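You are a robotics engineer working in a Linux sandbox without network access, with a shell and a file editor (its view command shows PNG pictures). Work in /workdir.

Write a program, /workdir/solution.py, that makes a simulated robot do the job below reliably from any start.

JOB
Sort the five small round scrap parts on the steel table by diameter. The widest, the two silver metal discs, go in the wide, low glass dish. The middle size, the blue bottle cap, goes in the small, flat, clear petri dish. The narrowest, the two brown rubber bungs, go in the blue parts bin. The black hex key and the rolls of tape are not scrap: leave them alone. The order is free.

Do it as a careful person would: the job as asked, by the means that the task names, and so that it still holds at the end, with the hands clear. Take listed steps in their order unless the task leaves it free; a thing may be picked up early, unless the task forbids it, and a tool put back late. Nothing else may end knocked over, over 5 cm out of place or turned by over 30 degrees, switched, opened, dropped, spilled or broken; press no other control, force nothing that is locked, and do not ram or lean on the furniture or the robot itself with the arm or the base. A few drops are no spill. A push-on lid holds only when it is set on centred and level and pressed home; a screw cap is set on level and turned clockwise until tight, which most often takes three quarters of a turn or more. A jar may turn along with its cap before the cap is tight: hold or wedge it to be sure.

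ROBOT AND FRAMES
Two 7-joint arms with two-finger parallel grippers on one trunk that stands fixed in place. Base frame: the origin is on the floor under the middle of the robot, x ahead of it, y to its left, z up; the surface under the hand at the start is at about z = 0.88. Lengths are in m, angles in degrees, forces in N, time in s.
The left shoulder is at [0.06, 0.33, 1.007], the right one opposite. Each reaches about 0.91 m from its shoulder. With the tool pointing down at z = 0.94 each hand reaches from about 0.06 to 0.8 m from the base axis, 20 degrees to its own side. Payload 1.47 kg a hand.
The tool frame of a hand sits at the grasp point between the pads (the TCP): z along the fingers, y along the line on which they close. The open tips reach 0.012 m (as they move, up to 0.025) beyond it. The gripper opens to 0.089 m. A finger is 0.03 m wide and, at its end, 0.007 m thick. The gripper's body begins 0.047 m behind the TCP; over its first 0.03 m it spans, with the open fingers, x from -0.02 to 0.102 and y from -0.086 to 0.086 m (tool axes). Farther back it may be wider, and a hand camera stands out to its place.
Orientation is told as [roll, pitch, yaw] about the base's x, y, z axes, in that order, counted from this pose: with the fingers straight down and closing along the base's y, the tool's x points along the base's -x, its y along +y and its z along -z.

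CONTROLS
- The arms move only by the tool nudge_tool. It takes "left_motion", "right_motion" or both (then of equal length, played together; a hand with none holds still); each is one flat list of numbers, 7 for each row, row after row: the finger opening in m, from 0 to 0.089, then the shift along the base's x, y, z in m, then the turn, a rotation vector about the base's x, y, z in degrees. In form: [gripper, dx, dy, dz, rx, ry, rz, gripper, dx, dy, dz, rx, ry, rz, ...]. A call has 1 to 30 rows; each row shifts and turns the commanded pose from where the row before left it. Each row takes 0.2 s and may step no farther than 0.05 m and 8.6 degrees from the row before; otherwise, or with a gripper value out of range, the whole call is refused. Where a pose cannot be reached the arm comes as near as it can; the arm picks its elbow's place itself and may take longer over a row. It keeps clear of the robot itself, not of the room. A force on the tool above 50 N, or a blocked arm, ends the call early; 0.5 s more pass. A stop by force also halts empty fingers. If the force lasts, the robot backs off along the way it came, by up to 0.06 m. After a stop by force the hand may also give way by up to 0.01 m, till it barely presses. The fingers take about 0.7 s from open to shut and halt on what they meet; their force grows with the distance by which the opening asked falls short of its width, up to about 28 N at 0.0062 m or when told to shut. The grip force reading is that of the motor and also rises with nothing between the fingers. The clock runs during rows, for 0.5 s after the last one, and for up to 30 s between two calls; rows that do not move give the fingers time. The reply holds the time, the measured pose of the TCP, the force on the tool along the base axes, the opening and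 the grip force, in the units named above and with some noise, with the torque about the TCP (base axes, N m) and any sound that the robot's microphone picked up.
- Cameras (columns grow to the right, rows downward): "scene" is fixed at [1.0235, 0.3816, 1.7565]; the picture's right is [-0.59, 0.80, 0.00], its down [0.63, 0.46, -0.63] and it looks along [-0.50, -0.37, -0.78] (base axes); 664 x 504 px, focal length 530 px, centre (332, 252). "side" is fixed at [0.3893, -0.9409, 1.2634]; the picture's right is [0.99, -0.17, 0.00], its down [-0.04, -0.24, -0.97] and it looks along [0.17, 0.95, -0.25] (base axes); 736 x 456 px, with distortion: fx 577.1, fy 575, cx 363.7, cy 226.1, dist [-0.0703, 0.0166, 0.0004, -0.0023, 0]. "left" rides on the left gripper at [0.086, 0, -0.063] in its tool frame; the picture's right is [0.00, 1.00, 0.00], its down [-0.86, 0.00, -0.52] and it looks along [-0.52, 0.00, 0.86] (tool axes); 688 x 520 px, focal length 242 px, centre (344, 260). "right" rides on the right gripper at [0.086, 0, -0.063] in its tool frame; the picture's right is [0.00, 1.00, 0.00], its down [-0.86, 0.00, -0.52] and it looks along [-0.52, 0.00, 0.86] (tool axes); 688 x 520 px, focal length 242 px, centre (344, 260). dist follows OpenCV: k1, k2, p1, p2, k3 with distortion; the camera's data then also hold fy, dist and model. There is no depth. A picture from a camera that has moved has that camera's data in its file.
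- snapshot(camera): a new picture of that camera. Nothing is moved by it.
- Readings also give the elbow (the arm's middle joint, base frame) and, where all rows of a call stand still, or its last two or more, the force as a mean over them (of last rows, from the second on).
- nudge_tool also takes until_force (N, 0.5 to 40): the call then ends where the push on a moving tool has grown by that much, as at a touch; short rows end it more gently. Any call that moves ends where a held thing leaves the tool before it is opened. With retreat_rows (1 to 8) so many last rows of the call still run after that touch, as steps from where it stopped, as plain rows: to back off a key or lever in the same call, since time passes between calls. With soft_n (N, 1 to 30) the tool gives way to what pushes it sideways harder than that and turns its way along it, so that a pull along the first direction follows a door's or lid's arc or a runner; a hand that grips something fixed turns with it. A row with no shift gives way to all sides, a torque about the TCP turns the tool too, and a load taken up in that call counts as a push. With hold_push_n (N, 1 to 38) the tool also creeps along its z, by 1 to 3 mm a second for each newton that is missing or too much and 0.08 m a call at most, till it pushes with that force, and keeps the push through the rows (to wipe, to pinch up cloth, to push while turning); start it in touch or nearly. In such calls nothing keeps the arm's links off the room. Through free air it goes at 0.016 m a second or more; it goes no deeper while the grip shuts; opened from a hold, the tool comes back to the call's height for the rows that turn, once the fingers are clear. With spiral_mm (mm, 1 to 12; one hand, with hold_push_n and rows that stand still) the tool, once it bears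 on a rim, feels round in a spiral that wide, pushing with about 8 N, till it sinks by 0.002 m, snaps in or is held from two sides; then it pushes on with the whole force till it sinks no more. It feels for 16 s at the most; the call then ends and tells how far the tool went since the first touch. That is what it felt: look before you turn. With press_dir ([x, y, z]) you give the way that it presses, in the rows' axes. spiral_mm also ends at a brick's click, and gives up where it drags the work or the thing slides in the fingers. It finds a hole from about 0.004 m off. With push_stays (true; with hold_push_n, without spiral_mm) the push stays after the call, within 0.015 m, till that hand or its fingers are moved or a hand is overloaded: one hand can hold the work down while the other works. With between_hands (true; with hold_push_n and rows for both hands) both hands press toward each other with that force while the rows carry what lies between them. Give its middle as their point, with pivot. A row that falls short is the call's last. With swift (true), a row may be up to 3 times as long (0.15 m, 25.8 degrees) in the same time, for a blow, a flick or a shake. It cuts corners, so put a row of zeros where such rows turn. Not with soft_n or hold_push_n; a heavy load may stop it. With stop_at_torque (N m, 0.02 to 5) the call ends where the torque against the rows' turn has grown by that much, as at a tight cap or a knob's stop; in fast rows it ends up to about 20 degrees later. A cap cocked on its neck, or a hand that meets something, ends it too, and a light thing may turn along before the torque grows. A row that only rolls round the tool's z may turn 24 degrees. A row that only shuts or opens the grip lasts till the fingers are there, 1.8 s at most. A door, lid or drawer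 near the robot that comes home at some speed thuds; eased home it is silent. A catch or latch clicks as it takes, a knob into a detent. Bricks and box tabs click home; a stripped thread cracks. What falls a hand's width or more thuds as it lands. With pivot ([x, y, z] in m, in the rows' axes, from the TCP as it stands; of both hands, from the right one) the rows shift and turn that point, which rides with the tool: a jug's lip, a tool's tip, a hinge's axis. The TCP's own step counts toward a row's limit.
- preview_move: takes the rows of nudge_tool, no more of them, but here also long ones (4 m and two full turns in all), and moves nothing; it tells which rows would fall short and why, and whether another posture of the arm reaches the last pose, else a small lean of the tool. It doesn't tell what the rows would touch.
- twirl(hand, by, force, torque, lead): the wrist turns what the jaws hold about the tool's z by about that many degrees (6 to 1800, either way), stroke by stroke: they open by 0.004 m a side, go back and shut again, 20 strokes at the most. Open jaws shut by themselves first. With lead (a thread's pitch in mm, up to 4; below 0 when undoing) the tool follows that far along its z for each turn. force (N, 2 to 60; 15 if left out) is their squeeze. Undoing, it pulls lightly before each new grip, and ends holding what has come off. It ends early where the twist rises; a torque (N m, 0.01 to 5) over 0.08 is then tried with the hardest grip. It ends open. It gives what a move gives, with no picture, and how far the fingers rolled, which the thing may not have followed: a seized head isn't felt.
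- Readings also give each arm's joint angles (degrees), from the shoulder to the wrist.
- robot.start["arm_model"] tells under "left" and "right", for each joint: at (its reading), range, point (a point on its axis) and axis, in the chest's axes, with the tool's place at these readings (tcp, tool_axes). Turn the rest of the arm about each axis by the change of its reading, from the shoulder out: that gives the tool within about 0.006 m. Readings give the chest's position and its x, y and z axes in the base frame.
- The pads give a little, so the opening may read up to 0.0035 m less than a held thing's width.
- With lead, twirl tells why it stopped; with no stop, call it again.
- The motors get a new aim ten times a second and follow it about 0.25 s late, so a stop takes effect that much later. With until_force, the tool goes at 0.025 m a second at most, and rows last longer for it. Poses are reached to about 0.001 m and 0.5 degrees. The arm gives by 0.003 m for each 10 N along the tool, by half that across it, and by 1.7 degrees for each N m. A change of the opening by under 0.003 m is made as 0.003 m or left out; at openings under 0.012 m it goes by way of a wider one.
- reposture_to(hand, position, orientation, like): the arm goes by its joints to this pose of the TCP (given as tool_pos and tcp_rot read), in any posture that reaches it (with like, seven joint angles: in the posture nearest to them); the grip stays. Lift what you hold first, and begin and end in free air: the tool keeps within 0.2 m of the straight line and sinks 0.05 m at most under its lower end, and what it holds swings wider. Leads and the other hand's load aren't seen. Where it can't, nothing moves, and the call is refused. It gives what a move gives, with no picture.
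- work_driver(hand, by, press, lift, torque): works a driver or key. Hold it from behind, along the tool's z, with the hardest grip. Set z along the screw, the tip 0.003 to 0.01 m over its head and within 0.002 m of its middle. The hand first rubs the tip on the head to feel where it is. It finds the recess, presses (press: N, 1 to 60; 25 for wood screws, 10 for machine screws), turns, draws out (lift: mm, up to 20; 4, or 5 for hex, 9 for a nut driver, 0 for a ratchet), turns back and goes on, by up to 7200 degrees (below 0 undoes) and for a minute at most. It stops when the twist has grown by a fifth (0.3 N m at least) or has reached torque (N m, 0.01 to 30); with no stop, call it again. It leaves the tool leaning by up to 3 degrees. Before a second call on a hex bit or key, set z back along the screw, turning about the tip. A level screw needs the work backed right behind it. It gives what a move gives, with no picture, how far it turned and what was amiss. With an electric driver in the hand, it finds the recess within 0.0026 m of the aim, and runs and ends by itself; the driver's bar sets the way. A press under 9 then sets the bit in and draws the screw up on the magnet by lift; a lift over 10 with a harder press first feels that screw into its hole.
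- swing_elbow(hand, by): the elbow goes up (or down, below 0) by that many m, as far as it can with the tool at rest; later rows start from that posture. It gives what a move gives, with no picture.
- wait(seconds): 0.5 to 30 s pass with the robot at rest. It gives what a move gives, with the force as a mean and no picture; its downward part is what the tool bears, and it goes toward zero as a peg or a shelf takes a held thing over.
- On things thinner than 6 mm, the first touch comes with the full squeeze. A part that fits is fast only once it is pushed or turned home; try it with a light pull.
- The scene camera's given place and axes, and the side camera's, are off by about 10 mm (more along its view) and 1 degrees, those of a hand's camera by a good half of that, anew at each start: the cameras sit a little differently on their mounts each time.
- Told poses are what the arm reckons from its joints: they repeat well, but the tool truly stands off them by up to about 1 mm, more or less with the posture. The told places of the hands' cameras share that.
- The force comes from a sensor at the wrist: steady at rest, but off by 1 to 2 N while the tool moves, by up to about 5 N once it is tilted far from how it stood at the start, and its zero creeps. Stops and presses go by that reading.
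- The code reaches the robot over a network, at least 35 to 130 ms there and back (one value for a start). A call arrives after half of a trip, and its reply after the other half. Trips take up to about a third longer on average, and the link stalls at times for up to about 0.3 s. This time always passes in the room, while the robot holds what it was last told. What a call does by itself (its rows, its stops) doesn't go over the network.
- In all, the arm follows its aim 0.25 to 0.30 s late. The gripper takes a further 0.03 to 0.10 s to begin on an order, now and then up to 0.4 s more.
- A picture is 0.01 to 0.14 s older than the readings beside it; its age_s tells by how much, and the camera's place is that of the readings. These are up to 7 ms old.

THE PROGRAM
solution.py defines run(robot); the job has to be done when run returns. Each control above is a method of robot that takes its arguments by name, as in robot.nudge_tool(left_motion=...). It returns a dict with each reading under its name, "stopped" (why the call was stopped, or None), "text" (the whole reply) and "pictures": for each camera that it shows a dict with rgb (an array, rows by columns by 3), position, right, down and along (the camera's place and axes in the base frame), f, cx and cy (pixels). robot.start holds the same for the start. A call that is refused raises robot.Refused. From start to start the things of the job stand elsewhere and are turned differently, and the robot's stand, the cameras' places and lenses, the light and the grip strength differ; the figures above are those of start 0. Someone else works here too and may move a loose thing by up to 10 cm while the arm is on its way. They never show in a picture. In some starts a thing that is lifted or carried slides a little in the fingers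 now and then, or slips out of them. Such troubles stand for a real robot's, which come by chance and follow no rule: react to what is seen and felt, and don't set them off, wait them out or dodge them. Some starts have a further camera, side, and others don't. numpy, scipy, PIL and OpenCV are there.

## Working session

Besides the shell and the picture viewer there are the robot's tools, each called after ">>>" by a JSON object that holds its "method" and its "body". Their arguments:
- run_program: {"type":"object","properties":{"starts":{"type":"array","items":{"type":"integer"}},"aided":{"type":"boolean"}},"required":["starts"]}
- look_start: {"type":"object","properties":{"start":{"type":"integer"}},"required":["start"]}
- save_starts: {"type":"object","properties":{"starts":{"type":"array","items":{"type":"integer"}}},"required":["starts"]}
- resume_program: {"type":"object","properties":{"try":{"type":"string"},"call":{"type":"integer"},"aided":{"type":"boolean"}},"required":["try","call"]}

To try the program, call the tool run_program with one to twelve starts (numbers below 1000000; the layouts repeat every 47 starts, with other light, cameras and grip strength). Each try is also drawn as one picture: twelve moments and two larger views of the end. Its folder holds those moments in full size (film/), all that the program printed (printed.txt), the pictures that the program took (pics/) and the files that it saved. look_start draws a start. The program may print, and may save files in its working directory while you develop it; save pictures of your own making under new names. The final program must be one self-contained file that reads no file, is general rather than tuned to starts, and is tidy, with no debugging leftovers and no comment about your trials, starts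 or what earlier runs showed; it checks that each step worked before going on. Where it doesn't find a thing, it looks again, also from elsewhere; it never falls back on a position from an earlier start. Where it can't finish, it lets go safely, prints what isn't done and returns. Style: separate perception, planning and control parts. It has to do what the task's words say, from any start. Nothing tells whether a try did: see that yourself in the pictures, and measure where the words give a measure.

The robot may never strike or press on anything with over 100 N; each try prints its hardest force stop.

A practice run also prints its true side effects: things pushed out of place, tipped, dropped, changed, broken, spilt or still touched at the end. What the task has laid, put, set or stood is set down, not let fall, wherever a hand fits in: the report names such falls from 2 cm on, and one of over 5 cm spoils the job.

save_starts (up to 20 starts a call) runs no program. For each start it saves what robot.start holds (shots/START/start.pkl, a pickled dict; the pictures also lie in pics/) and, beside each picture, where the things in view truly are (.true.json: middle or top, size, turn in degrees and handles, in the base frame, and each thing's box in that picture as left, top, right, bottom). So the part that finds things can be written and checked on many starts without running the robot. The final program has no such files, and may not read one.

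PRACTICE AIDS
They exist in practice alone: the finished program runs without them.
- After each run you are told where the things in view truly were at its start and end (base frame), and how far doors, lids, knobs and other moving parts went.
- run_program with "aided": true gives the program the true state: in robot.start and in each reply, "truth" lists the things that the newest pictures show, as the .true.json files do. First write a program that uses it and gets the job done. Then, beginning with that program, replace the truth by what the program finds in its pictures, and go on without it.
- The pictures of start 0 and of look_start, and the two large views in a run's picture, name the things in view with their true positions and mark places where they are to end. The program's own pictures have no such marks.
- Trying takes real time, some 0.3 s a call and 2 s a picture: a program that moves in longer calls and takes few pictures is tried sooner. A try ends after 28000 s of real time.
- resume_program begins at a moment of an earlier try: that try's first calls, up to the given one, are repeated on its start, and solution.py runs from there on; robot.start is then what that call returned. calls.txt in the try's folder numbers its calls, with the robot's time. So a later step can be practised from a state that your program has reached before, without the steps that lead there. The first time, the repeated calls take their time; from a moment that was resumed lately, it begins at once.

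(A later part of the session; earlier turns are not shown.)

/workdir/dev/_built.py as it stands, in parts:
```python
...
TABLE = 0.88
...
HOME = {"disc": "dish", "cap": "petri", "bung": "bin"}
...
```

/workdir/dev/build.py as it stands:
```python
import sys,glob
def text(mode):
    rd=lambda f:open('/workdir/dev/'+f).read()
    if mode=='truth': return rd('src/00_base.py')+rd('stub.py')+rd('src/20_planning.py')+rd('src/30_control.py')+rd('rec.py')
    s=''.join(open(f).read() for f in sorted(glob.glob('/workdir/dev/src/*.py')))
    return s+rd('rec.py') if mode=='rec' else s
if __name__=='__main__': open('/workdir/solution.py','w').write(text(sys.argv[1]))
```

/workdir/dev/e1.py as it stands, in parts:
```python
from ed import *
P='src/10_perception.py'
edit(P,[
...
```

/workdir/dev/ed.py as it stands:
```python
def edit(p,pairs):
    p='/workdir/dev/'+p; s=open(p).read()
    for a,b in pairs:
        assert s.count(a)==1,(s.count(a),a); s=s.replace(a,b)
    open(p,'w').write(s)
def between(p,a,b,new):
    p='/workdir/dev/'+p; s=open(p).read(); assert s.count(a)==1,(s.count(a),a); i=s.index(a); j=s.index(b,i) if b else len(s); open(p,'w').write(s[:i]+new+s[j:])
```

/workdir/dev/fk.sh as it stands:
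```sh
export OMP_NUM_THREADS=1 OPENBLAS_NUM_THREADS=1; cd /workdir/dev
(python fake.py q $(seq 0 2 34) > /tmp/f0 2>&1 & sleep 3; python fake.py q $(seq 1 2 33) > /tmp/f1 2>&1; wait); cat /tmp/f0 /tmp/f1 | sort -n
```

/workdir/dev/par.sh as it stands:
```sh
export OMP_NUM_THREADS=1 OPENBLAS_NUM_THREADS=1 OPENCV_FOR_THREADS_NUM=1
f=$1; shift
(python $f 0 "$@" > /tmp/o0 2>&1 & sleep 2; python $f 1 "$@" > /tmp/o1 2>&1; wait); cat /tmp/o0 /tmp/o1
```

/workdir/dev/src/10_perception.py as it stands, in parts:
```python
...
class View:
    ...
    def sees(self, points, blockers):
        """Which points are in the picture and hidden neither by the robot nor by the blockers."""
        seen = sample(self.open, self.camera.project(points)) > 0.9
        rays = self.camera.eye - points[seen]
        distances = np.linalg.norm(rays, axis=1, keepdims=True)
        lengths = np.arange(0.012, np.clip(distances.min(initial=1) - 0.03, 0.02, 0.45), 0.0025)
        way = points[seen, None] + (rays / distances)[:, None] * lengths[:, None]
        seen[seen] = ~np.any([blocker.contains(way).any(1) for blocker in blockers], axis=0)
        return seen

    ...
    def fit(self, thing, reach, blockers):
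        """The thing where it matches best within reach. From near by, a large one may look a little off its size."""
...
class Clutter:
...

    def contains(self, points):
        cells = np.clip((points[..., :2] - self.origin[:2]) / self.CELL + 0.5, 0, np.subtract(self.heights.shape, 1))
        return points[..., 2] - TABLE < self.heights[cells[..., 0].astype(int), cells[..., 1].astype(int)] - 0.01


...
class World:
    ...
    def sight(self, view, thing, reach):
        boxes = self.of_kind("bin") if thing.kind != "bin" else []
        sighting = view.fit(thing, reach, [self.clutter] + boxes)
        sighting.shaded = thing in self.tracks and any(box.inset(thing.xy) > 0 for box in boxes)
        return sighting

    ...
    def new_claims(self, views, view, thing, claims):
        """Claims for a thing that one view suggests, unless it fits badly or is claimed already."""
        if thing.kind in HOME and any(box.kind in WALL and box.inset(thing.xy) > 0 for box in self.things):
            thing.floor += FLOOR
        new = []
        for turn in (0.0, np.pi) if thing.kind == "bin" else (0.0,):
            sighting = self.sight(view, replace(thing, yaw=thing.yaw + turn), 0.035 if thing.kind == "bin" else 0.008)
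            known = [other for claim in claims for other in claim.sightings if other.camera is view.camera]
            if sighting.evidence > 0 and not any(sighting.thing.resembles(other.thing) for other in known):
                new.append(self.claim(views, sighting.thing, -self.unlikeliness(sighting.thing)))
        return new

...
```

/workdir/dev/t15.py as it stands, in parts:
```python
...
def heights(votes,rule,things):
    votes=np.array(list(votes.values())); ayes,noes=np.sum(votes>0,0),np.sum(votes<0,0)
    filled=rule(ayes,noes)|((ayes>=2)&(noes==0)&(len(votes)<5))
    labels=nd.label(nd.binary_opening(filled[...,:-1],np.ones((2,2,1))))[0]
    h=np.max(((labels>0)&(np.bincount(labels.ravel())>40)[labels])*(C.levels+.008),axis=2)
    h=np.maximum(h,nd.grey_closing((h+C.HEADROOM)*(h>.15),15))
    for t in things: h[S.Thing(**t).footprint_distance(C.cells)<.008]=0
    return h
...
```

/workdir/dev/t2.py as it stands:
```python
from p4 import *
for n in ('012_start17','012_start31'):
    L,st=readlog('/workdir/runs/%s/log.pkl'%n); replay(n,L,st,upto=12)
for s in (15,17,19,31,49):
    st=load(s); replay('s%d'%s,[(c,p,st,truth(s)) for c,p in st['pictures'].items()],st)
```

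View /workdir/view/a.png

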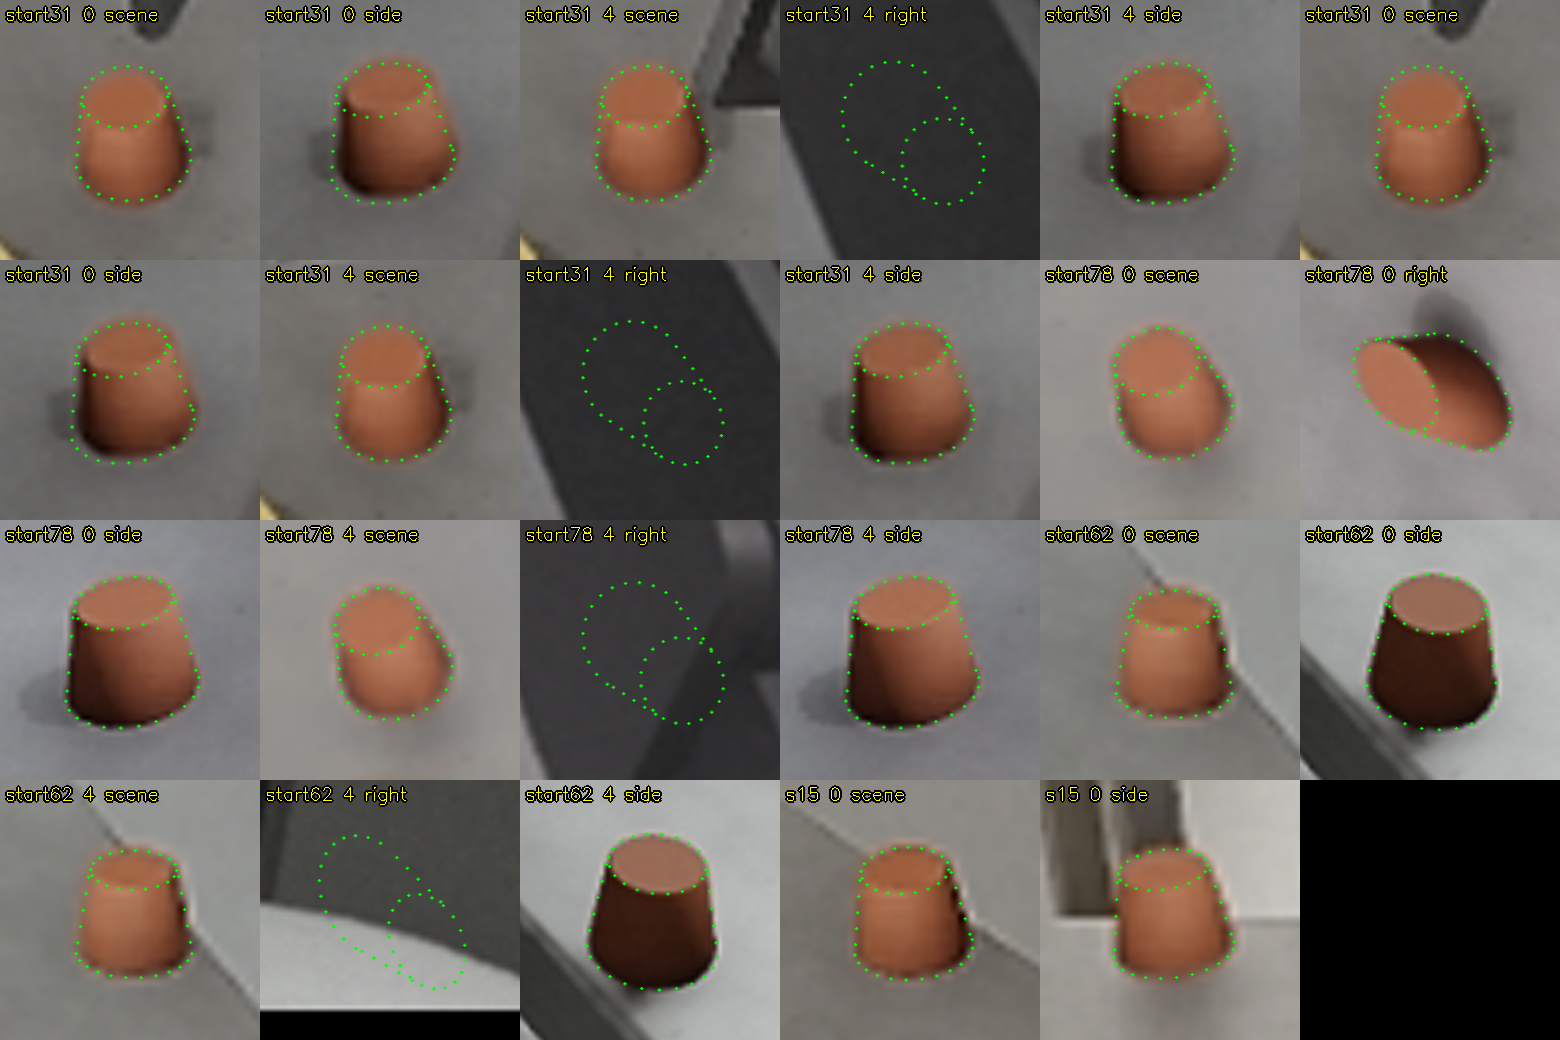

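```bash
cd /workdir/dev; python - <<'E'
from ed import *
edit('src/10_perception.py',[
('''    def contains(self, points):
        cells = np.clip((points[..., :2] - self.origin[:2]) / self.CELL + 0.5, 0, np.subtract(self.heights.shape, 1))
        return points[..., 2] - TABLE < self.heights[cells[..., 0].astype(int), cells[..., 1].astype(int)] - 0.01
''','''    def height_at(self, xy):
        cells = np.clip((xy - self.origin[:2]) / self.CELL + 0.5, 0, np.subtract(self.heights.shape, 1)).astype(int)
        return self.heights[cells[..., 0], cells[..., 1]]

    def contains(self, points):
        return points[..., 2] - TABLE < self.height_at(points[..., :2]) - 0.01
'''),
('''        sighting = view.fit(thing, reach, [self.clutter] + boxes)
''','''        # A part that isn't known yet may have been mapped as clutter, and must not hide itself.
        mapped = thing.kind in HOME and 0.01 < self.clutter.height_at(thing.xy) < 0.08
        sighting = view.fit(thing, reach, boxes if mapped else boxes + [self.clutter])
'''),
('''        new = []
        for turn in (0.0, np.pi) if thing.kind == "bin" else (0.0,):
            sighting = self.sight(view, replace(thing, yaw=thing.yaw + turn), 0.035 if thing.kind == "bin" else 0.008)
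''','''        variants, new = [thing], []
        if thing.kind == "bin":
            variants.append(replace(thing, yaw=thing.yaw + np.pi))
        elif thing.tilt:
            variants.append(replace(thing, yaw=0.0, tilt=0.0))
        for variant in variants:
            sighting = self.sight(view, variant, 0.035 if thing.kind == "bin" else 0.008)
'''),
("""        seen[seen] = ~np.any([blocker.contains(way).any(1) for blocker in blockers], axis=0)
""","""        seen[seen] = ~np.any([blocker.contains(way).any(1) for blocker in blockers], axis=0)
"""),
])
E
python t2.py
```

```text
012_start17 t15 overview 7 4 | close 2 1 1 1 3 | 0:MISS disc[0.721 0.227]
012_start31 t10 overview 4 3 | close 0 2 2 2 1 |
s15 t8 overview 9 | close |
s17 t9 overview 7 | close | 0:MISS disc[0.721 0.227]
s19 t8 overview 8 | close | 0:MISS disc[0.651 0.156]
s31 t7 overview 4 | close |
s49 t8 overview 9 | close | 0:MISS disc[0.686 0.191]
```

```bash
cd /workdir/dev; sh par.sh p4.py s | sort -V
```

```text
s0 t7 overview 3 | close |
s1 t7 overview 10 | close |
s2 t8 overview 3 | close |
s3 t8 overview 8 | close |
s4 t8 overview 2 | close |
s5 t9 overview 7 | close |
s6 t7 overview 10 | close |
s7 t9 overview 3 | close |
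s8 t9 overview 4 | close |
s9 t8 overview 5 | close |
s10 t8 overview 3 | close |
s11 t10 overview 9 | close |
s12 t8 overview 6 | close |
s13 t8 overview 6 | close |
s14 t8 overview 8 | close |
s15 t9 overview 9 | close |
s16 t8 overview 5 | close |
s17 t11 overview 7 | close | 0:MISS disc[0.721 0.227]
s18 t7 overview 8 | close |
s19 t9 overview 8 | close | 0:MISS disc[0.651 0.156]
s20 t8 overview 5 | close |
s21 t8 overview 8 | close |
s22 t7 overview 8 | close |
s23 t7 overview 4 | close |
s24 t7 overview 4 | close |
s25 t9 overview 5 | close |
s26 t11 overview 8 | close |
s27 t7 overview 2 | close |
s28 t10 overview 5 | close |
s29 t10 overview 4 | close |
s30 t9 overview 7 | close |
s31 t8 overview 4 | close |
s32 t9 overview 5 | close |
s33 t9 overview 6 | close |
s34 t7 overview 6 | close |
s47 t8 overview 5 | close |
s48 t9 overview 5 | close |
s49 t9 overview 9 | close | 0:MISS disc[0.686 0.191]
s50 t8 overview 4 | close |
s51 t7 overview 2 | close |
```

```bash
cd /workdir/dev; timeout 575 sh fk.sh
```

```text
0 cpu 28 t 161 clut 0.037 post 0.095 rack 0.003 bottle 0.239 falls [-3, -3, -2, -3, 4, 4, -3] bin 0.001 sw 4 sl 2 ha 0
1 cpu 20 t 130 clut 0.048 post 0.297 rack 0.236 bottle 0.337 falls [-3, -1, -1, -3, 2] bin 0.000 sw 4 sl 0 ha 0
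2 cpu 25 t 123 clut 0.034 post 0.197 rack 0.046 bottle 0.310 falls [-3, -2, -3, 2, 5] bin 0.000 sw 2 sl 0 ha 0
3 cpu 26 t 133 clut 0.018 post 0.095 rack 0.001 bottle 0.255 falls [-3, -2, -2, 26, 30] bin 0.000 sw 4 sl 0 ha 0
4 cpu 34 t 155 clut 0.010 post 0.094 rack -0.006 bottle 0.263 falls [-3, -3, -2, -3, 3, 3, -3] bin 0.001 sw 2 sl 2 ha 0
5 cpu 26 t 133 clut 0.027 post 0.078 rack 0.044 bottle 0.252 falls [-3, -3, -3, 3, 2] bin 0.000 sw 3 sl 0 ha 0
6 cpu 36 t 182 clut 0.031 post 0.127 rack 0.056 bottle 0.167 falls [-3, -2, -2, -4, 3, 23, -3] bin 0.001 sw 6 sl 2 ha 0
7 cpu 32 t 146 clut 0.032 post 0.156 rack 0.050 bottle 0.364 falls [-3, -3, -3, -3, 3, 3, -3] bin 0.001 sw 2 sl 2 ha 0
8 cpu 35 t 168 clut 0.035 post 0.061 rack -0.009 bottle 0.292 falls [-3, -1, -2, -3, 4, 4, -3] bin 0.001 sw 3 sl 2 ha 0
9 cpu 21 t 132 clut 0.036 post 0.282 rack 0.245 bottle 0.117 falls [-3, -2, -2, -3, -1] bin 0.000 sw 2 sl 0 ha 0
10 cpu 24 t 122 clut 0.014 post 0.140 rack 0.045 bottle 0.244 falls [-3, -2, -3, 4, 16] bin 0.000 sw 2 sl 0 ha 0
11 cpu 32 t 160 clut 0.034 post 0.137 rack 0.010 bottle 0.119 falls [-3, -2, -3, -3, 3, 25, -3] bin 0.001 sw 2 sl 2 ha 0
12 cpu 32 t 173 clut 0.030 post 0.119 rack 0.029 bottle 0.342 falls [-3, -2, -2, -4, 2, 6, -3] bin 0.001 sw 6 sl 2 ha 0
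13 cpu 21 t 123 clut 0.026 post 0.087 rack -0.030 bottle 0.293 falls [-3, -3, -2, 1, 0] bin 0.000 sw 0 sl 0 ha 0
14 cpu 34 t 161 clut 0.023 post 0.151 rack 0.042 bottle 0.327 falls [-3, -2, -2, -3, 1, 4, -3] bin 0.001 sw 4 sl 2 ha 0
15 cpu 21 t 134 clut 0.037 post 0.199 rack 0.154 bottle 0.071 falls [-3, -1, -1, -3, -2] bin 0.000 sw 2 sl 0 ha 0
16 cpu 25 t 143 clut 0.036 post 0.108 rack 0.048 bottle 0.189 falls [-3, -2, -3, 4, 13] bin 0.000 sw 6 sl 0 ha 0
17 cpu 33 t 153 clut 0.011 post 0.152 rack -0.005 bottle 0.276 falls [-3, -3, -3, -4, 4, 14, -3] bin 0.001 sw 1 sl 2 ha 0
18 cpu 30 t 133 clut 0.035 post 0.116 rack -0.155 bottle 0.095 falls [-3, -1, -3, -1, 3] bin 0.000 sw 2 sl 0 ha 0 Trouble: the left arm has no free way there.
19 cpu 24 t 127 clut 0.021 post 0.090 rack 0.020 bottle 0.126 falls [-3, -3, -3, 33, 34] bin 0.000 sw 2 sl 0 ha 0
20 cpu 30 t 123 clut 0.029 post 0.156 rack 0.031 bottle 0.387 falls [-3, -2, -2, 16, 17] bin 0.000 sw 3 sl 0 ha 0
21 cpu 33 t 156 clut 0.036 post 0.104 rack 0.048 bottle 0.274 falls [-3, -3, -2, -4, 3, 4, -3] bin 0.001 sw 3 sl 2 ha 0
22 cpu 38 t 150 clut 0.027 post 0.024 rack -0.038 bottle 0.151 falls [-3, -2, -2, -4, 2, 4, -3] bin 0.001 sw 1 sl 2 ha 0
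23 cpu 33 t 145 clut 0.038 post 0.092 rack 0.015 bottle 0.246 falls [-3, -2, -3, 33, -3, 5, -3] bin 0.001 sw 2 sl 2 ha 0
24 cpu 36 t 124 clut 0.045 post 0.115 rack 0.049 bottle 0.093 falls [-3, -3, -3, 21, 22] bin 0.000 sw 2 sl 0 ha 0
25 cpu 32 t 139 clut 0.011 post 0.142 rack 0.044 bottle 0.165 falls [-3, -3, -2, -1, 2] bin 0.000 sw 4 sl 0 ha 0
26 cpu 24 t 122 clut 0.029 post 0.076 rack 0.021 bottle 0.099 falls [-3, -3, -1, 2, 2] bin 0.000 sw 1 sl 0 ha 0
27 cpu 31 t 127 clut 0.025 post 0.122 rack 0.042 bottle 0.202 falls [-3, -2, -2, 21, 23] bin 0.000 sw 2 sl 0 ha 0
28 cpu 25 t 119 clut 0.029 post 0.128 rack 0.042 bottle 0.208 falls [-3, -2, -1, 16, 16] bin 0.000 sw 1 sl 0 ha 0
29 cpu 27 t 129 clut 0.025 post 0.143 rack 0.045 bottle 0.064 falls [-3, -2, -3, 5, 2] bin 0.000 sw 2 sl 0 ha 0
30 cpu 25 t 125 clut 0.003 post 0.157 rack 0.051 bottle 0.324 falls [-3, -2, -3, 5, 25] bin 0.000 sw 4 sl 0 ha 0
31 cpu 29 t 142 clut 0.028 post 0.220 rack 0.155 bottle 0.186 falls [-3, -2, -1, -1, -2] bin 0.000 sw 4 sl 0 ha 0
32 cpu 30 t 155 clut 0.038 post 0.156 rack 0.051 bottle 0.381 falls [-3, -2, -3, -3, 4, 3, -3] bin 0.001 sw 4 sl 2 ha 0
33 cpu 25 t 122 clut 0.020 post 0.103 rack 0.044 bottle 0.178 falls [-3, -3, -1, 3, 15] bin 0.000 sw 0 sl 0 ha 0
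34 cpu 25 t 138 clut 0.015 post 0.137 rack 0.014 bottle 0.189 falls [-3, -3, -1, 1, -1] bin 0.000 sw 2 sl 0 ha 0
```

```bash
cd /workdir/dev; export OMP_NUM_THREADS=1; python fake.py v 18 | cut -c1-170 | sed -n 1,140p
```

```text
survey cpu 0
      post 0.593 rack 0.520 clut 0.059
  #1 nudge l n16 g0.089 t4 [0.3726, 0.3565, 1.3362] [42, -14, -45, 63, 10, 124, -77] gap 0.089 F 0  
      post 0.595 rack 0.570 clut 0.121
  #2 nudge l n15 g0.089 t7 [0.5049, 0.3948, 1.3504] [18, -19, -18, 84, -10, 79, 7] gap 0.089 F 0  
      post 0.116 rack -0.155 clut 0.485
  #3 nudge r n22 g0.089 t12 [0.4209, -0.1828, 1.35] [25, -12, -5, 68, 5, 104, -15] gap 0.089 F 0  
  #4 snap scene pic 4
  #5 snap right pic 5
  #6 snap left pic 6
  #7 snap side pic 7
sort cap(0.430,0.310) cpu 1
search  cpu 1
best_transfer cap(0.430,0.310) petri(0.611,0.270) cpu 1
  -> ('left', np.float64(2.3), 0, 0)
take left cap(0.430,0.310) -0.0 cpu 4
      post 0.531 rack 0.537 clut 0.140
  #8 nudge l n10 g0.089 t15 [0.43, 0.31, 1.045] [22, -22, -16, 125, -6, 76, 6] gap 0.089 F 0  
      post 0.531 rack 0.548 clut 0.142
  #9 nudge l n2 g0.089 t15 [0.43, 0.31, 0.9851] [22, -21, -17, 134, -6, 66, 6] gap 0.089 F 0  
      post 0.531 rack 0.548 clut 0.143
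  #10 nudge l n1 g0.073 t16 [0.43, 0.31, 0.9851] [22, -21, -17, 134, -6, 66, 6] gap 0.073 F 0  
  #11 snap left pic 8
enter goal c0.0 d0 [0.43  0.31  0.915] [0. 0. 0.] cpu 5
      post 0.535 rack 0.548 clut 0.142
  #12 nudge l n7 g0.073 F t18 [0.43, 0.31, 0.915] [22, -16, -18, 142, -6, 54, 5] gap 0.073 F 0  
      post 0.535 rack 0.575 clut 0.142
  #13 nudge l n1 g0.000 t19 [0.43, 0.31, 0.915] [22, -16, -18, 142, -6, 54, 5] gap 0.047 F 0  
      post 0.542 rack 0.576 clut 0.142
  #14 nudge l n2 g0.000 t20 [0.43, 0.31, 0.9301] [22, -17, -18, 140, -6, 57, 5] gap 0.047 F 0  
      post 0.542 rack 0.548 clut 0.143
  #15 nudge l n4 g0.000 t21 [0.43, 0.31, 0.985] [22, -21, -17, 134, -6, 66, 6] gap 0.047 F 0  
search  cpu 5
      post 0.484 rack 0.499 clut 0.094
  #16 nudge l n6 g0.000 t23 [0.6108, 0.27, 0.9891] [23, 16, -19, 94, 6, 71, -3] gap 0.047 F 0  
  #17 snap left pic 9
set_down left goal c1.6 d0 [0.611 0.27  0.919] [0. 0. 0.] 0.884 cpu 5
enter goal c1.6 d0 [0.611 0.27  0.919] [0. 0. 0.] cpu 5
      post 0.484 rack 0.499 clut 0.063
  #18 nudge l n6 g0.000 F t24 [0.6109, 0.27, 0.9252] [22, 19, -18, 101, 7, 61, -4] gap 0.047 F 0  
      post 0.484 rack 0.507 clut 0.054
  #19 nudge l n7 g0.000 F t26 [0.611, 0.27, 0.9151] [22, 19, -18, 102, 7, 60, -4] gap 0.047 F 0  
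      post 0.484 rack 0.507 clut 0.054
  #20 nudge l n1 g0.055 t27 [0.611, 0.27, 0.9151] [22, 19, -18, 102, 7, 60, -4] gap 0.055 F 0  
      post 0.481 rack 0.508 clut 0.062
  #21 nudge l n2 g0.055 t28 [0.6109, 0.27, 0.9341] [22, 18, -19, 100, 6, 63, -4] gap 0.055 F 0  
      post 0.481 rack 0.499 clut 0.084
  #22 nudge l n4 g0.055 t29 [0.6108, 0.2701, 0.9891] [23, 16, -19, 94, 6, 71, -3] gap 0.055 F 0  
  #23 snap left pic 10
sort disc(0.350,0.670) cpu 5
search  cpu 5
best_transfer disc(0.350,0.670) dish(0.320,0.475) cpu 5
  -> ('left', np.float64(1.2), 0, -5)
take left disc(0.350,0.670) -0.092 cpu 6
swing  cpu 7
  #24 repos l n0 g0.000 t31 [0.6108, 0.2701, 0.9891] [44, 21, -45, 93, 15, 72, -10] gap 0.055 F 0  
  #25 repos l n0 g0.000 t32 [0.6108, 0.2701, 0.9891] [60, 32, -69, 92, 30, 77, -20] gap 0.055 F 0  
  #26 repos l n0 g0.000 t34 [0.6108, 0.2701, 0.9891] [65, 50, -88, 90, 50, 88, -30] gap 0.055 F 0  
  #27 repos l n0 g0.000 t35 [0.6108, 0.2701, 0.9891] [62, 69, -104, 88, 69, 104, -38] gap 0.055 F 0  
      post 0.413 rack 0.366 clut 0.104
  #28 nudge l n2 g0.055 t36 [0.6108, 0.2701, 1.0291] [59, 65, -106, 83, 67, 108, -36] gap 0.055 F 0  
      post 0.426 rack 0.373 clut 0.092
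  #29 nudge l n14 g0.055 t39 [0.35, 0.67, 1.0291] [27, 59, -114, 109, 53, 99, -41] gap 0.055 F 0  
      post 0.556 rack 0.493 clut 0.090
  #30 nudge l n2 g0.055 t40 [0.35, 0.67, 0.9834] [28, 62, -110, 115, 57, 95, -43] gap 0.055 F 0  
      post 0.556 rack 0.493 clut 0.090
  #31 nudge l n1 g0.050 t41 [0.35, 0.67, 0.9834] [28, 62, -110, 115, 57, 95, -43] gap 0.05 F 0  
  #32 snap left pic 11
enter goal c0.7 d0 [0.35  0.67  0.913] [0. 0. 0.] cpu 7
      post 0.544 rack 0.492 clut 0.090
  #33 nudge l n7 g0.050 F t43 [0.35, 0.67, 0.9134] [29, 66, -103, 121, 63, 88, -45] gap 0.05 F 0  
      post 0.544 rack 0.523 clut 0.093
  #34 nudge l n1 g0.000 t44 [0.35, 0.67, 0.9134] [29, 66, -103, 121, 63, 88, -45] gap 0.024 F 0  
      post 0.545 rack 0.492 clut 0.092
  #35 nudge l n2 g0.000 t45 [0.35, 0.67, 0.9285] [29, 65, -105, 120, 61, 89, -44] gap 0.024 F 0  
      post 0.548 rack 0.492 clut 0.090
  #36 nudge l n4 g0.000 t46 [0.35, 0.67, 0.9834] [28, 62, -110, 115, 57, 95, -43] gap 0.024 F 0  
search  cpu 7
      post 0.530 rack 0.451 clut 0.093
  #37 nudge l n3 g0.000 t47 [0.3504, 0.6167, 1.0296] [38, 62, -119, 116, 52, 101, -44] gap 0.024 F 0  
      post 0.502 rack 0.379 clut 0.106
  #38 nudge l n11 g0.000 t50 [0.3511, 0.5101, 1.0295] [67, 60, -128, 128, 43, 96, -99] gap 0.024 F 0  
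      post 0.503 rack 0.356 clut 0.144
  #39 nudge l n2 g0.000 t51 [0.3515, 0.4567, 1.0296] [76, 64, -133, 133, 46, 99, -103] gap 0.024 F 0  
  #40 snap left pic 12
set_down left goal c1.2 d0 [0.354 0.455 0.92 ] [-55.   5.   0.] 0.884 cpu 8
enter goal c1.2 d0 [0.354 0.455 0.92 ] [-55.   5.   0.] cpu 8
      post 0.498 rack 0.346 clut 0.153
  #41 nudge l n9 g0.000 F t53 [0.354, 0.4552, 0.9256] [79, 68, -121, 146, 57, 88, -105] gap 0.024 F 0  
      post 0.497 rack 0.368 clut 0.156
  #42 nudge l n7 g0.000 F t55 [0.3539, 0.4551, 0.9156] [79, 68, -120, 147, 58, 87, -106] gap 0.024 F 0  
      post 0.497 rack 0.368 clut 0.156
  #43 nudge l n1 g0.040 t55 [0.3539, 0.4551, 0.9156] [79, 68, -120, 147, 58, 87, -106] gap 0.04 F 0  
      post 0.498 rack 0.368 clut 0.156
  #44 nudge l n2 g0.040 t56 [0.354, 0.4552, 0.9345] [79, 67, -122, 145, 56, 89, -105] gap 0.04 F 0  
      post 0.499 rack 0.346 clut 0.153
  #45 nudge l n7 g0.040 t58 [0.3515, 0.4568, 1.0296] [76, 64, -133, 133, 46, 99, -103] gap 0.04 F 0  
  #46 snap left pic 13
sort disc(0.533,0.512) cpu 8
search  cpu 8
best_transfer disc(0.533,0.512) dish(0.320,0.475) cpu 8
  -> ('left', np.float64(1.0), 0, 0)
take left disc(0.533,0.512) -0.0 cpu 9
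      post 0.483 rack 0.358 clut 0.163
  #47 nudge l n13 g0.040 t61 [0.533, 0.512, 1.0065] [42, 69, -110, 98, 66, 106, -9] gap 0.04 F 0  
      post 0.497 rack 0.459 clut 0.205
  #48 nudge l n1 g0.040 t62 [0.533, 0.512, 0.9834] [43, 71, -109, 101, 67, 104, -10] gap 0.04 F 0  
      post 0.497 rack 0.459 clut 0.205
  #49 nudge l n1 g0.050 t63 [0.533, 0.512, 0.9834] [43, 71, -109, 101, 67, 104, -10] gap 0.05 F 0  
  #50 snap left pic 14
enter goal c0.2 d0 [0.533 0.512 0.913] [33.  0.  0.] cpu 10
      post 0.484 rack 0.459 clut 0.177
  #51 nudge l n7 g0.050 F t65 [0.533, 0.512, 0.9135] [45, 76, -103, 108, 73, 98, -12] gap 0.05 F 0  
      post 0.484 rack 1.000 clut 0.177
  #52 nudge l n1 g0.000 t65 [0.533, 0.512, 0.9135] [45, 76, -103, 108, 73, 98, -12] gap 0.024 F 0  
      post 0.486 rack 1.000 clut 0.188
  #53 nudge l n1 g0.000 t66 [0.533, 0.512, 0.9284] [44, 75, -105, 106, 71, 99, -11] gap 0.024 F 0  
      post 0.489 rack 0.459 clut 0.192
  #54 nudge l n4 g0.000 t67 [0.533, 0.512, 0.9834] [43, 71, -109, 101, 67, 104, -10] gap 0.024 F 0  
search  cpu 10
      post 0.503 rack 0.448 clut 0.219
  #55 nudge l n2 g0.000 t68 [0.533, 0.512, 1.0276] [41, 67, -112, 95, 64, 108, -9] gap 0.024 F 0  
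      post 0.479 rack 0.368 clut 0.108
  #56 nudge l n8 g0.000 t70 [0.2872, 0.464, 1.0277] [71, 74, -139, 139, 42, 105, -63] gap 0.024 F 0  
  #57 snap left pic 15
set_down left goal c0.9 d0 [0.288 0.464 0.918] [-11.   0.   0.] 0.884 cpu 11
enter goal c0.9 d0 [0.288 0.464 0.918] [-11.   0.   0.] cpu 11
      post 0.477 rack 0.369 clut 0.108
  #58 nudge l n9 g0.000 F t73 [0.2879, 0.4643, 0.9236] [76, 81, -126, 153, 54, 96, -63] gap 0.024 F 0  
      post 0.478 rack 1.000 clut 0.108
  #59 nudge l n7 g0.000 F t75 [0.2878, 0.4642, 0.9136] [76, 81, -124, 154, 56, 95, -63] gap 0.024 F 0  
      post 0.478 rack 1.000 clut 0.108
  #60 nudge l n1 g0.040 t75 [0.2878, 0.4642, 0.9136] [76, 81, -124, 154, 56, 95, -63] gap 0.04 F 0  
      post 0.477 rack 0.711 clut 0.104
  #61 nudge l n2 g0.040 t76 [0.2878, 0.4642, 0.9327] [76, 80, -127, 152, 53, 97, -63] gap 0.04 F 0  
      post 0.477 rack 0.369 clut 0.104
  #62 nudge l n7 g0.040 t78 [0.2873, 0.4641, 1.0276] [71, 74, -139, 139, 42, 105, -63] gap 0.04 F 0  
  #63 snap left pic 16
sort bung(0.347,0.314) cpu 11
search  cpu 11
```

```bash
cd /workdir/dev; export OMP_NUM_THREADS=1; mv src src_new; cp -r src_bak4 src; (python fake.py q 18 13 22 > /tmp/a0 & sleep 3; python fake.py q 30 4 8 > /tmp/a1; wait); rm -r src; mv src_new src; cat /tmp/a0 /tmp/a1
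```

```text
18 cpu 28 t 133 clut 0.035 post 0.116 rack -0.155 bottle 0.095 falls [-3, -1, -3, -1, 3] bin 0.000 sw 2 sl 0 ha 0 Trouble: the left arm has no free way there.
13 cpu 20 t 127 clut 0.032 post 0.087 rack -0.030 bottle 0.293 falls [-3, -2, -2, 1, 0] bin 0.000 sw 2 sl 0 ha 0
22 cpu 28 t 150 clut 0.027 post 0.024 rack -0.038 bottle 0.151 falls [-3, -2, -2, -4, 2, 4, -3] bin 0.001 sw 1 sl 2 ha 0
30 cpu 26 t 119 clut 0.003 post 0.157 rack 0.051 bottle 0.324 falls [-3, -1, -3, 5, 25] bin 0.000 sw 1 sl 0 ha 0
4 cpu 37 t 155 clut 0.010 post 0.094 rack -0.006 bottle 0.262 falls [-3, -3, -2, -3, 3, 3, -3] bin 0.001 sw 2 sl 2 ha 0
8 cpu 31 t 168 clut 0.035 post 0.061 rack -0.009 bottle 0.292 falls [-3, -1, -2, -3, 4, 4, -3] bin 0.001 sw 3 sl 2 ha 0
```

```bash
cd /workdir/dev; export OMP_NUM_THREADS=1; python fake.py v 18 | grep -v "^      post" | cut -c1-170 | awk '/^sort bung/{p=1} p' | head -70; grep -n -i "trouble" ../runs/010_start18/printed.txt ../runs/01[34]_start65/printed.txt
```

```text
sort bung(0.347,0.314) cpu 11
search  cpu 11
best_transfer bung(0.347,0.314) bin(0.698,0.522,0,0) cpu 11
  -> ('left', np.float64(1.1), 0, -5)
take left bung(0.347,0.314) -0.082 cpu 13
swing  cpu 14
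  #64 repos l n0 g0.000 t80 [0.2873, 0.4641, 1.0276] [93, 59, -144, 141, 30, 92, -47] gap 0.04 F 0  
  #65 repos l n0 g0.000 t81 [0.2873, 0.4641, 1.0276] [117, 48, -157, 143, 17, 83, -31] gap 0.04 F 0  
  #66 nudge l n7 g0.040 t83 [0.347, 0.314, 1.0276] [137, 47, -148, 139, 23, 84, -49] gap 0.04 F 0  
  #67 nudge l n2 g0.040 t84 [0.347, 0.314, 0.9855] [138, 48, -145, 145, 26, 78, -50] gap 0.04 F 0  
  #68 nudge l n1 g0.059 t85 [0.347, 0.314, 0.9855] [138, 48, -145, 145, 26, 78, -50] gap 0.059 F 0  
  #69 snap left pic 17
enter goal c2.5 d0 [0.347 0.314 0.915] [-24.   0.   0.] cpu 14
  #70 nudge l n7 g0.059 F t86 [0.347, 0.314, 0.9155] [139, 44, -139, 154, 30, 65, -50] gap 0.059 F 0  
  #71 nudge l n1 g0.000 t87 [0.347, 0.314, 0.9155] [139, 44, -139, 154, 30, 65, -50] gap 0.033 F 0  
  #72 nudge l n1 g0.000 t88 [0.347, 0.314, 0.9305] [139, 46, -140, 153, 29, 68, -50] gap 0.033 F 0  
  #73 nudge l n4 g0.000 t89 [0.347, 0.314, 0.9854] [138, 48, -145, 145, 26, 78, -50] gap 0.033 F 0  
search  cpu 14
  #74 nudge l n6 g0.000 t91 [0.5106, 0.3896, 0.9854] [114, 10, -125, 121, 10, 63, -28] gap 0.033 F 0  
  #75 nudge l n3 g0.000 t92 [0.5106, 0.3896, 1.0715] [114, 12, -127, 108, 11, 77, -29] gap 0.033 F 0  
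  #76 nudge l n7 g0.000 t94 [0.7105, 0.4821, 1.0714] [150, -48, -133, 39, -35, 95, -4] gap 0.033 F 0  
  #77 snap left pic 18
set_down left goal c0.1 d0 [0.724 0.484 0.921] [-15.   6.   1.] 0.884 cpu 16
enter goal c0.1 d0 [0.724 0.484 0.921] [-15.   6.   1.] cpu 16
  #78 nudge l n12 g0.000 F t97 [0.7236, 0.4845, 0.9274] [140, -49, -132, 66, -36, 72, 2] gap 0.033 F 0  
  #79 nudge l n7 g0.000 F t99 [0.7235, 0.4845, 0.9174] [139, -50, -132, 67, -37, 71, 2] gap 0.033 F 0  
  #80 nudge l n1 g0.045 t99 [0.7235, 0.4845, 0.9174] [139, -50, -132, 67, -37, 71, 2] gap 0.045 F 0  
  #81 nudge l n2 g0.045 t100 [0.7236, 0.4845, 0.9364] [140, -49, -132, 65, -36, 73, 2] gap 0.045 F 0  
  #82 nudge l n10 g0.045 t103 [0.7105, 0.482, 1.0714] [150, -48, -133, 39, -35, 95, -4] gap 0.045 F 0  
  #83 snap left pic 19
sort bung(0.864,0.102) cpu 16
search  cpu 16
best_transfer bung(0.864,0.102) bin(0.698,0.522,0,0) cpu 16
  -> ('left', np.float64(1.8), 0, 36)
take left bung(0.864,0.102) 0.637 cpu 18
Trouble: the left arm has no free way there.
recover cpu 22
  #84 snap left pic 20
survey cpu 22
  #85 nudge l n12 g0.045 t106 [0.4148, 0.4129, 1.35] [111, -4, -118, 45, -5, 126, -12] gap 0.045 F 0  
  #86 nudge l n5 g0.045 t107 [0.4457, 0.3862, 1.35] [101, 39, -150, 89, 41, 93, -28] gap 0.045 F 0  
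  #87 snap scene pic 21
  #88 snap right pic 22
  #89 snap left pic 23
  #90 snap side pic 24
sort bung(0.864,0.102) cpu 22
search  cpu 22
best_transfer bung(0.864,0.102) bin(0.698,0.522,0,0) cpu 22
  -> ('left', np.float64(4.4), 0, 36)
take left bung(0.864,0.102) 0.629 cpu 24
  #91 nudge l n18 g0.045 t111 [0.8541, 0.1048, 0.9896] [38, 66, -63, 45, 67, 55, -21] gap 0.045 F 0  
  #92 nudge l n1 g0.059 t112 [0.8541, 0.1048, 0.9896] [38, 66, -63, 45, 67, 55, -21] gap 0.059 F 0  
  #93 snap left pic 25
enter goal c1.4 d0 [0.859 0.103 0.92 ] [-0. 37.  0.] cpu 24
  #94 nudge l n7 g0.059 F t114 [0.8595, 0.1033, 0.9196] [40, 71, -60, 49, 70, 48, -24] gap 0.059 F 0  
  #95 nudge l n1 g0.000 t115 [0.8595, 0.1033, 0.9196] [40, 71, -60, 49, 70, 48, -24] gap 0.033 F 0  
  #96 nudge l n1 g0.000 t115 [0.8595, 0.1033, 0.9346] [39, 70, -61, 48, 69, 49, -23] gap 0.033 F 0  
  #97 nudge l n4 g0.000 t117 [0.8541, 0.1048, 0.9896] [38, 66, -63, 45, 67, 55, -21] gap 0.033 F 0  
search  cpu 24
  #98 nudge l n4 g0.000 t118 [0.8092, 0.2312, 0.9896] [47, 58, -70, 70, 62, 55, -25] gap 0.033 F 0  
  #99 nudge l n3 g0.000 t119 [0.8091, 0.2312, 1.0796] [41, 55, -73, 56, 58, 67, -19] gap 0.033 F 0  
  #100 nudge l n9 g0.000 t121 [0.7043, 0.5261, 1.0796] [27, 53, -82, 63, 46, 81, -16] gap 0.033 F 0  
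  #101 snap left pic 26
set_down left goal c0.5 d0 [0.725 0.557 0.93 ] [-0. 17. 13.] 0.884 cpu 26
enter goal c0.5 d0 [0.725 0.557 0.93 ] [-0. 17. 13.] cpu 26
  #102 nudge l n12 g0.000 F t124 [0.7249, 0.5572, 0.9356] [26, 62, -75, 73, 54, 65, -20] gap 0.033 F 0  
  #103 nudge l n7 g0.000 F t126 [0.7248, 0.5572, 0.9256] [27, 63, -74, 74, 54, 64, -20] gap 0.033 F 0  
  #104 nudge l n1 g0.045 t127 [0.7248, 0.5572, 0.9256] [27, 63, -74, 74, 54, 64, -20] gap 0.045 F 0  
  #105 nudge l n2 g0.045 t128 [0.7249, 0.5573, 0.9446] [26, 62, -75, 73, 53, 66, -20] gap 0.045 F 0  
  #106 nudge l n10 g0.045 t130 [0.7043, 0.5261, 1.0796] [27, 53, -82, 63, 46, 81, -16] gap 0.045 F 0  
../runs/013_start65/printed.txt:1:Trouble: there is no room for the cap in the petri.
../runs/013_start65/printed.txt:2:Trouble: there is no room for the cap in the petri.
../runs/013_start65/printed.txt:3:Trouble: there is no room for the cap in the petri.
../runs/013_start65/printed.txt:4:Trouble: there is no room for the cap in the petri.
../runs/013_start65/printed.txt:5:Trouble: there is no room for the cap in the petri.
../runs/013_start65/printed.txt:6:Trouble: there is no room for the cap in the petri.
../runs/013_start65/printed.txt:7:Trouble: there is no room for the cap in the petri.
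../runs/013_start65/printed.txt:8:Trouble: there is no room for the cap in the petri.
```

```bash
cd /workdir/dev; cat pcal.py | head -30; (sh par.sh p4.py r > /tmp/replay_r.txt 2>&1 &) ; sleep 570; cat /tmp/o0 /tmp/o1 | cut -c1-250
```

```text
from pdev import *
from scipy.optimize import least_squares
def dataset():
    for f in runs():
        L,st=readlog(f); yield f.split('/')[-2],L,st
    for s in starts():
        st=load(s); yield 's%d'%s,[(c,p,st,truth(s)) for c,p in st['pictures'].items()],st
def calib(L,st):
    out={}
    for name in set(e[0] for e in L):
        E=[e for e in L if e[0]==name]; W=white(E[0][1]['rgb']); hand=name in S.SIDES
        if not hand: E=E[:2]
        V=[(S.Camera.of(c,p),S.View(S.Camera.of(c,p),p['rgb'],W,body(st,r,T)),things(T)) for c,p,r,T in E]
        cor=np.zeros(6); sig=np.repeat([.005,.009] if hand else [.012,.018],3)
        for reach in ((.025,.008,.004) if hand else (.06,.03,.008)):
            O=[]
            for cam,v,TH in V:
                v.camera=cam.corrected(cor)
                for th in TH:
                    if np.linalg.norm(v.camera.project(th.centre)-v.camera.matrix[:2,2])>420: continue
                    g,m,sh=v.fit(th,reach,[b for b in TH if b.kind=='bin' and b is not th])
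                    if sh>.55 and m>(.75 if th.kind in S.COLOUR else .55):
                        d=v.camera.axes@(g.centre-v.camera.eye); O.append((cam,th.centre,d/np.linalg.norm(d),.3*cam.pixel_size(th.centre)+(.0005 if th.kind in('cap','bung') else .002)))
            def res(c):
                r=[c/sig]
                for cam,X,d,s in O:
                    k=cam.corrected(c); e=k.axes@(X-k.eye); r.append((e-d*np.linalg.norm(e))/s)
                return np.concatenate(r)
            cor=least_squares(res,cor,loss='cauchy' if reach<.02 else 'soft_l1',f_scale=2,x_scale=sig).x
        out[name]=cor; r=res(cor)[6:].reshape(-1,3); out[name+'_q']=(len(O),round(float(np.median(np.linalg.norm(r,axis=1))),2) if len(O) else 9)
006_start0 t31 overview 3 3 2 2 2 | close 1 1 1 1 1 1 1 1 1 1 2 1 1 1 1 1 0 |
007_start14 t26 overview 8 3 3 3 | close 1 2 1 1 2 2 1 1 2 1 2 1 2 1 1 2 2 | 27:TILT bung 0 28:TILT bung 0 29:TILT bung 0
008_start10 t18 overview 3 2 1 | close 1 1 0 1 1 0 1 1 1 1 1 1 0 1 0 |
008_start12 t29 overview 6 5 1 2 3 | close 1 1 1 0 0 1 1 0 1 1 1 1 2 1 1 1 1 |
008_start2 t18 overview 3 3 1 | close 0 0 1 1 1 1 1 1 1 0 2 0 1 1 1 |
008_start4 t41 overview 2 2 2 2 2 | close 1 1 1 1 1 1 1 1 1 1 1 1 1 1 1 0 1 1 0 0 1 1 1 0 0 1 1 1 1 1 1 1 1 1 | 23:UNCONF disc 40:UNCONF dish 43:UNCONF dish 46:UNCONF dish 49:UNCONF dish 52:UNCONF dish 55:UNCONF dish
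008_start7 t27 overview 3 2 2 2 1 | close 1 1 1 1 1 0 1 1 0 1 1 2 1 0 2 1 1 |
008_start9 t19 overview 5 4 1 | close 1 1 1 0 1 0 0 1 0 0 2 0 1 1 1 |
011_start21 t26 overview 8 6 3 2 | close 2 2 1 1 1 0 0 1 1 2 2 2 2 2 2 | 17:UNCONF cap 18:UNCONF cap 19:UNCONF cap
011_start24 t22 overview 4 3 3 4 | close 0 1 1 1 0 1 1 0 1 1 2 3 1 2 3 5 | 18:UNCONF bung 28:TILT bung 0 29:TILT bung 0
011_start26 t24 overview 8 2 2 2 | close 2 2 1 1 0 1 1 0 1 1 1 2 2 1 1 1 0 |
011_start28 t21 overview 5 3 2 | close 0 1 1 1 1 1 2 0 0 0 0 0 0 0 0 0 0 0 0 0 0 0 0 0 0 0 0 0 0 0 0 |
011_start30 t30 overview 7 3 1 2 | close 1 0 0 0 2 2 1 1 1 2 3 1 2 1 2 2 1 3 2 2 | 32:MISS bung[ 0.892 -0.121]
012_start1 t29 overview 10 6 3 2 | close 2 1 1 3 2 2 3 1 2 2 2 1 2 1 1 2 2 |
012_start2 t21 overview 3 3 2 | close 0 0 1 1 0 2 1 1 1 1 2 1 0 1 0 |
012_start3 t18 overview 8 4 2 | close 1 0 1 0 1 1 1 1 1 1 2 1 1 1 1 |
012_start32 t30 overview 5 2 3 2 3 3 | close 1 2 1 1 0 1 0 1 1 2 0 2 0 1 1 1 1 2 1 |
012_start34 t19 overview 6 3 2 | close 1 1 0 2 1 1 1 1 1 0 1 0 1 1 2 |
013_start48 t17 overview 5 4 1 | close 1 2 0 0 1 1 1 1 1 0 2 1 1 1 1 |
013_start6 t34 overview 10 4 2 1 1 2 | close 0 1 0 1 1 1 1 1 1 1 1 0 1 1 2 1 1 1 1 |
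013_start65 t41 overview 5 3 2 2 1 1 1 1 1 1 | close 1 1 0 1 1 0 0 1 0 1 1 1 1 |
006_start6 t31 overview 10 2 1 1 1 | close 0 1 1 1 1 1 1 0 1 0 0 1 0 1 1 1 1 |
008_start1 t18 overview 10 6 3 | close 2 2 1 2 5 2 2 4 2 2 3 2 1 2 2 |
008_start11 t32 overview 9 6 2 12 5 | close 2 2 1 2 3 1 0 2 1 2 1 1 2 1 0 1 1 |
008_start13 t22 overview 6 4 3 2 | close 1 2 0 1 1 1 1 1 1 1 1 2 1 1 1 0 |
008_start3 t32 overview 8 3 2 2 2 | close 1 0 1 1 0 1 1 1 0 1 2 1 1 1 0 2 1 |
008_start5 t19 overview 7 5 2 | close 2 2 1 1 1 1 1 2 1 1 1 2 1 1 2 |
008_start8 t32 overview 4 2 2 2 2 | close 1 2 2 2 1 2 1 1 1 2 1 1 0 0 0 0 | 17:UNCONF bung
011_start17 t107 overview 7 4 2 1 2 2 2 1 1 2 1 1 2 2 1 1 2 | close 2 2 2 2 3 0 1 1 1 0 2 0 1 1 0 1 1 1 1 1 1 1 1 1 1 1 0 1 0 0 1 1 2 1 0 1 2 1 1 1 0 1 0 1 | 0:MISS disc[0.721 0.227] 95:UNCONF bung 96:MISS bung[0.896 0.044] 100:MISS bung[0.896 0.044]
011_start23 t16 overview 4 2 1 | close 1 0 1 0 1 0 1 1 0 0 2 2 1 1 1 1 |
011_start25 t26 overview 5 3 2 | close 0 1 1 2 1 2 2 1 2 0 0 1 1 1 1 |
011_start27 t20 overview 2 2 1 | close 1 1 1 1 1 0 0 1 1 1 2 1 1 1 1 |
011_start29 t32 overview 4 2 1 1 1 | close 1 1 1 1 2 1 0 1 1 1 1 1 0 0 1 1 0 1 1 |
012_start0 t30 overview 3 2 3 2 2 | close 2 2 1 0 1 1 1 1 1 1 2 1 2 2 1 1 1 |
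012_start17 t40 overview 7 4 2 2 1 2 | close 2 1 1 1 3 1 1 0 0 0 2 0 1 2 1 1 1 1 1 1 1 1 | 0:MISS disc[0.721 0.227] 15:UNCONF bung
012_start28 t20 overview 5 3 2 | close 0 1 0 1 2 2 1 1 2 1 1 1 1 1 1 1 |
012_start31 t56 overview 4 3 2 3 3 4 4 3 4 2 | close 0 2 2 2 1 1 1 0 2 1 1 1 1 2 2 2 2 2 2 1 1 1 1 1 1 2 2 2 1 2 1 2 2 2 2 2 0 3 0 1 1 1 2 2 2 1 1 2 1 1 1 1 0 1 1 1 1 0 | 31:UNCONF bung 63:UNCONF bung 64:UNCONF disc 68:UNCONF bung 70:UNCONF disc 72:U
```

```bash
sleep 150; pgrep -f p4.py; cat /tmp/o0 /tmp/o1 | grep -E "^01[34]|012_start33" | cut -c1-330; cd /workdir/dev; python build.py rec
```

```text
013_start48 t17 overview 5 4 1 | close 1 2 0 0 1 1 1 1 1 0 2 1 1 1 1 |
013_start6 t34 overview 10 4 2 1 1 2 | close 0 1 0 1 1 1 1 1 1 1 1 0 1 1 2 1 1 1 1 |
013_start65 t41 overview 5 3 2 2 1 1 1 1 1 1 | close 1 1 0 1 1 0 0 1 0 1 1 1 1 |
013_start9 t20 overview 5 3 1 | close 1 1 1 0 0 0 0 0 0 0 1 1 1 1 1 |
012_start33 t28 overview 6 2 1 2 1 | close 1 1 0 1 1 0 0 0 1 0 0 0 1 1 2 2 1 2 1 |
013_start31 t18 overview 4 4 2 | close 1 2 1 1 1 1 1 1 1 1 2 2 1 1 1 2 |
013_start5 t19 overview 7 3 2 | close 1 2 1 1 1 1 0 1 0 1 2 1 1 1 2 |
013_start62 t22 overview 5 4 2 2 | close 0 0 0 1 2 0 1 2 1 1 0 1 1 1 1 2 2 |
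013_start78 t17 overview 8 4 3 | close 1 2 1 1 2 1 1 1 2 1 3 1 1 2 1 |
```

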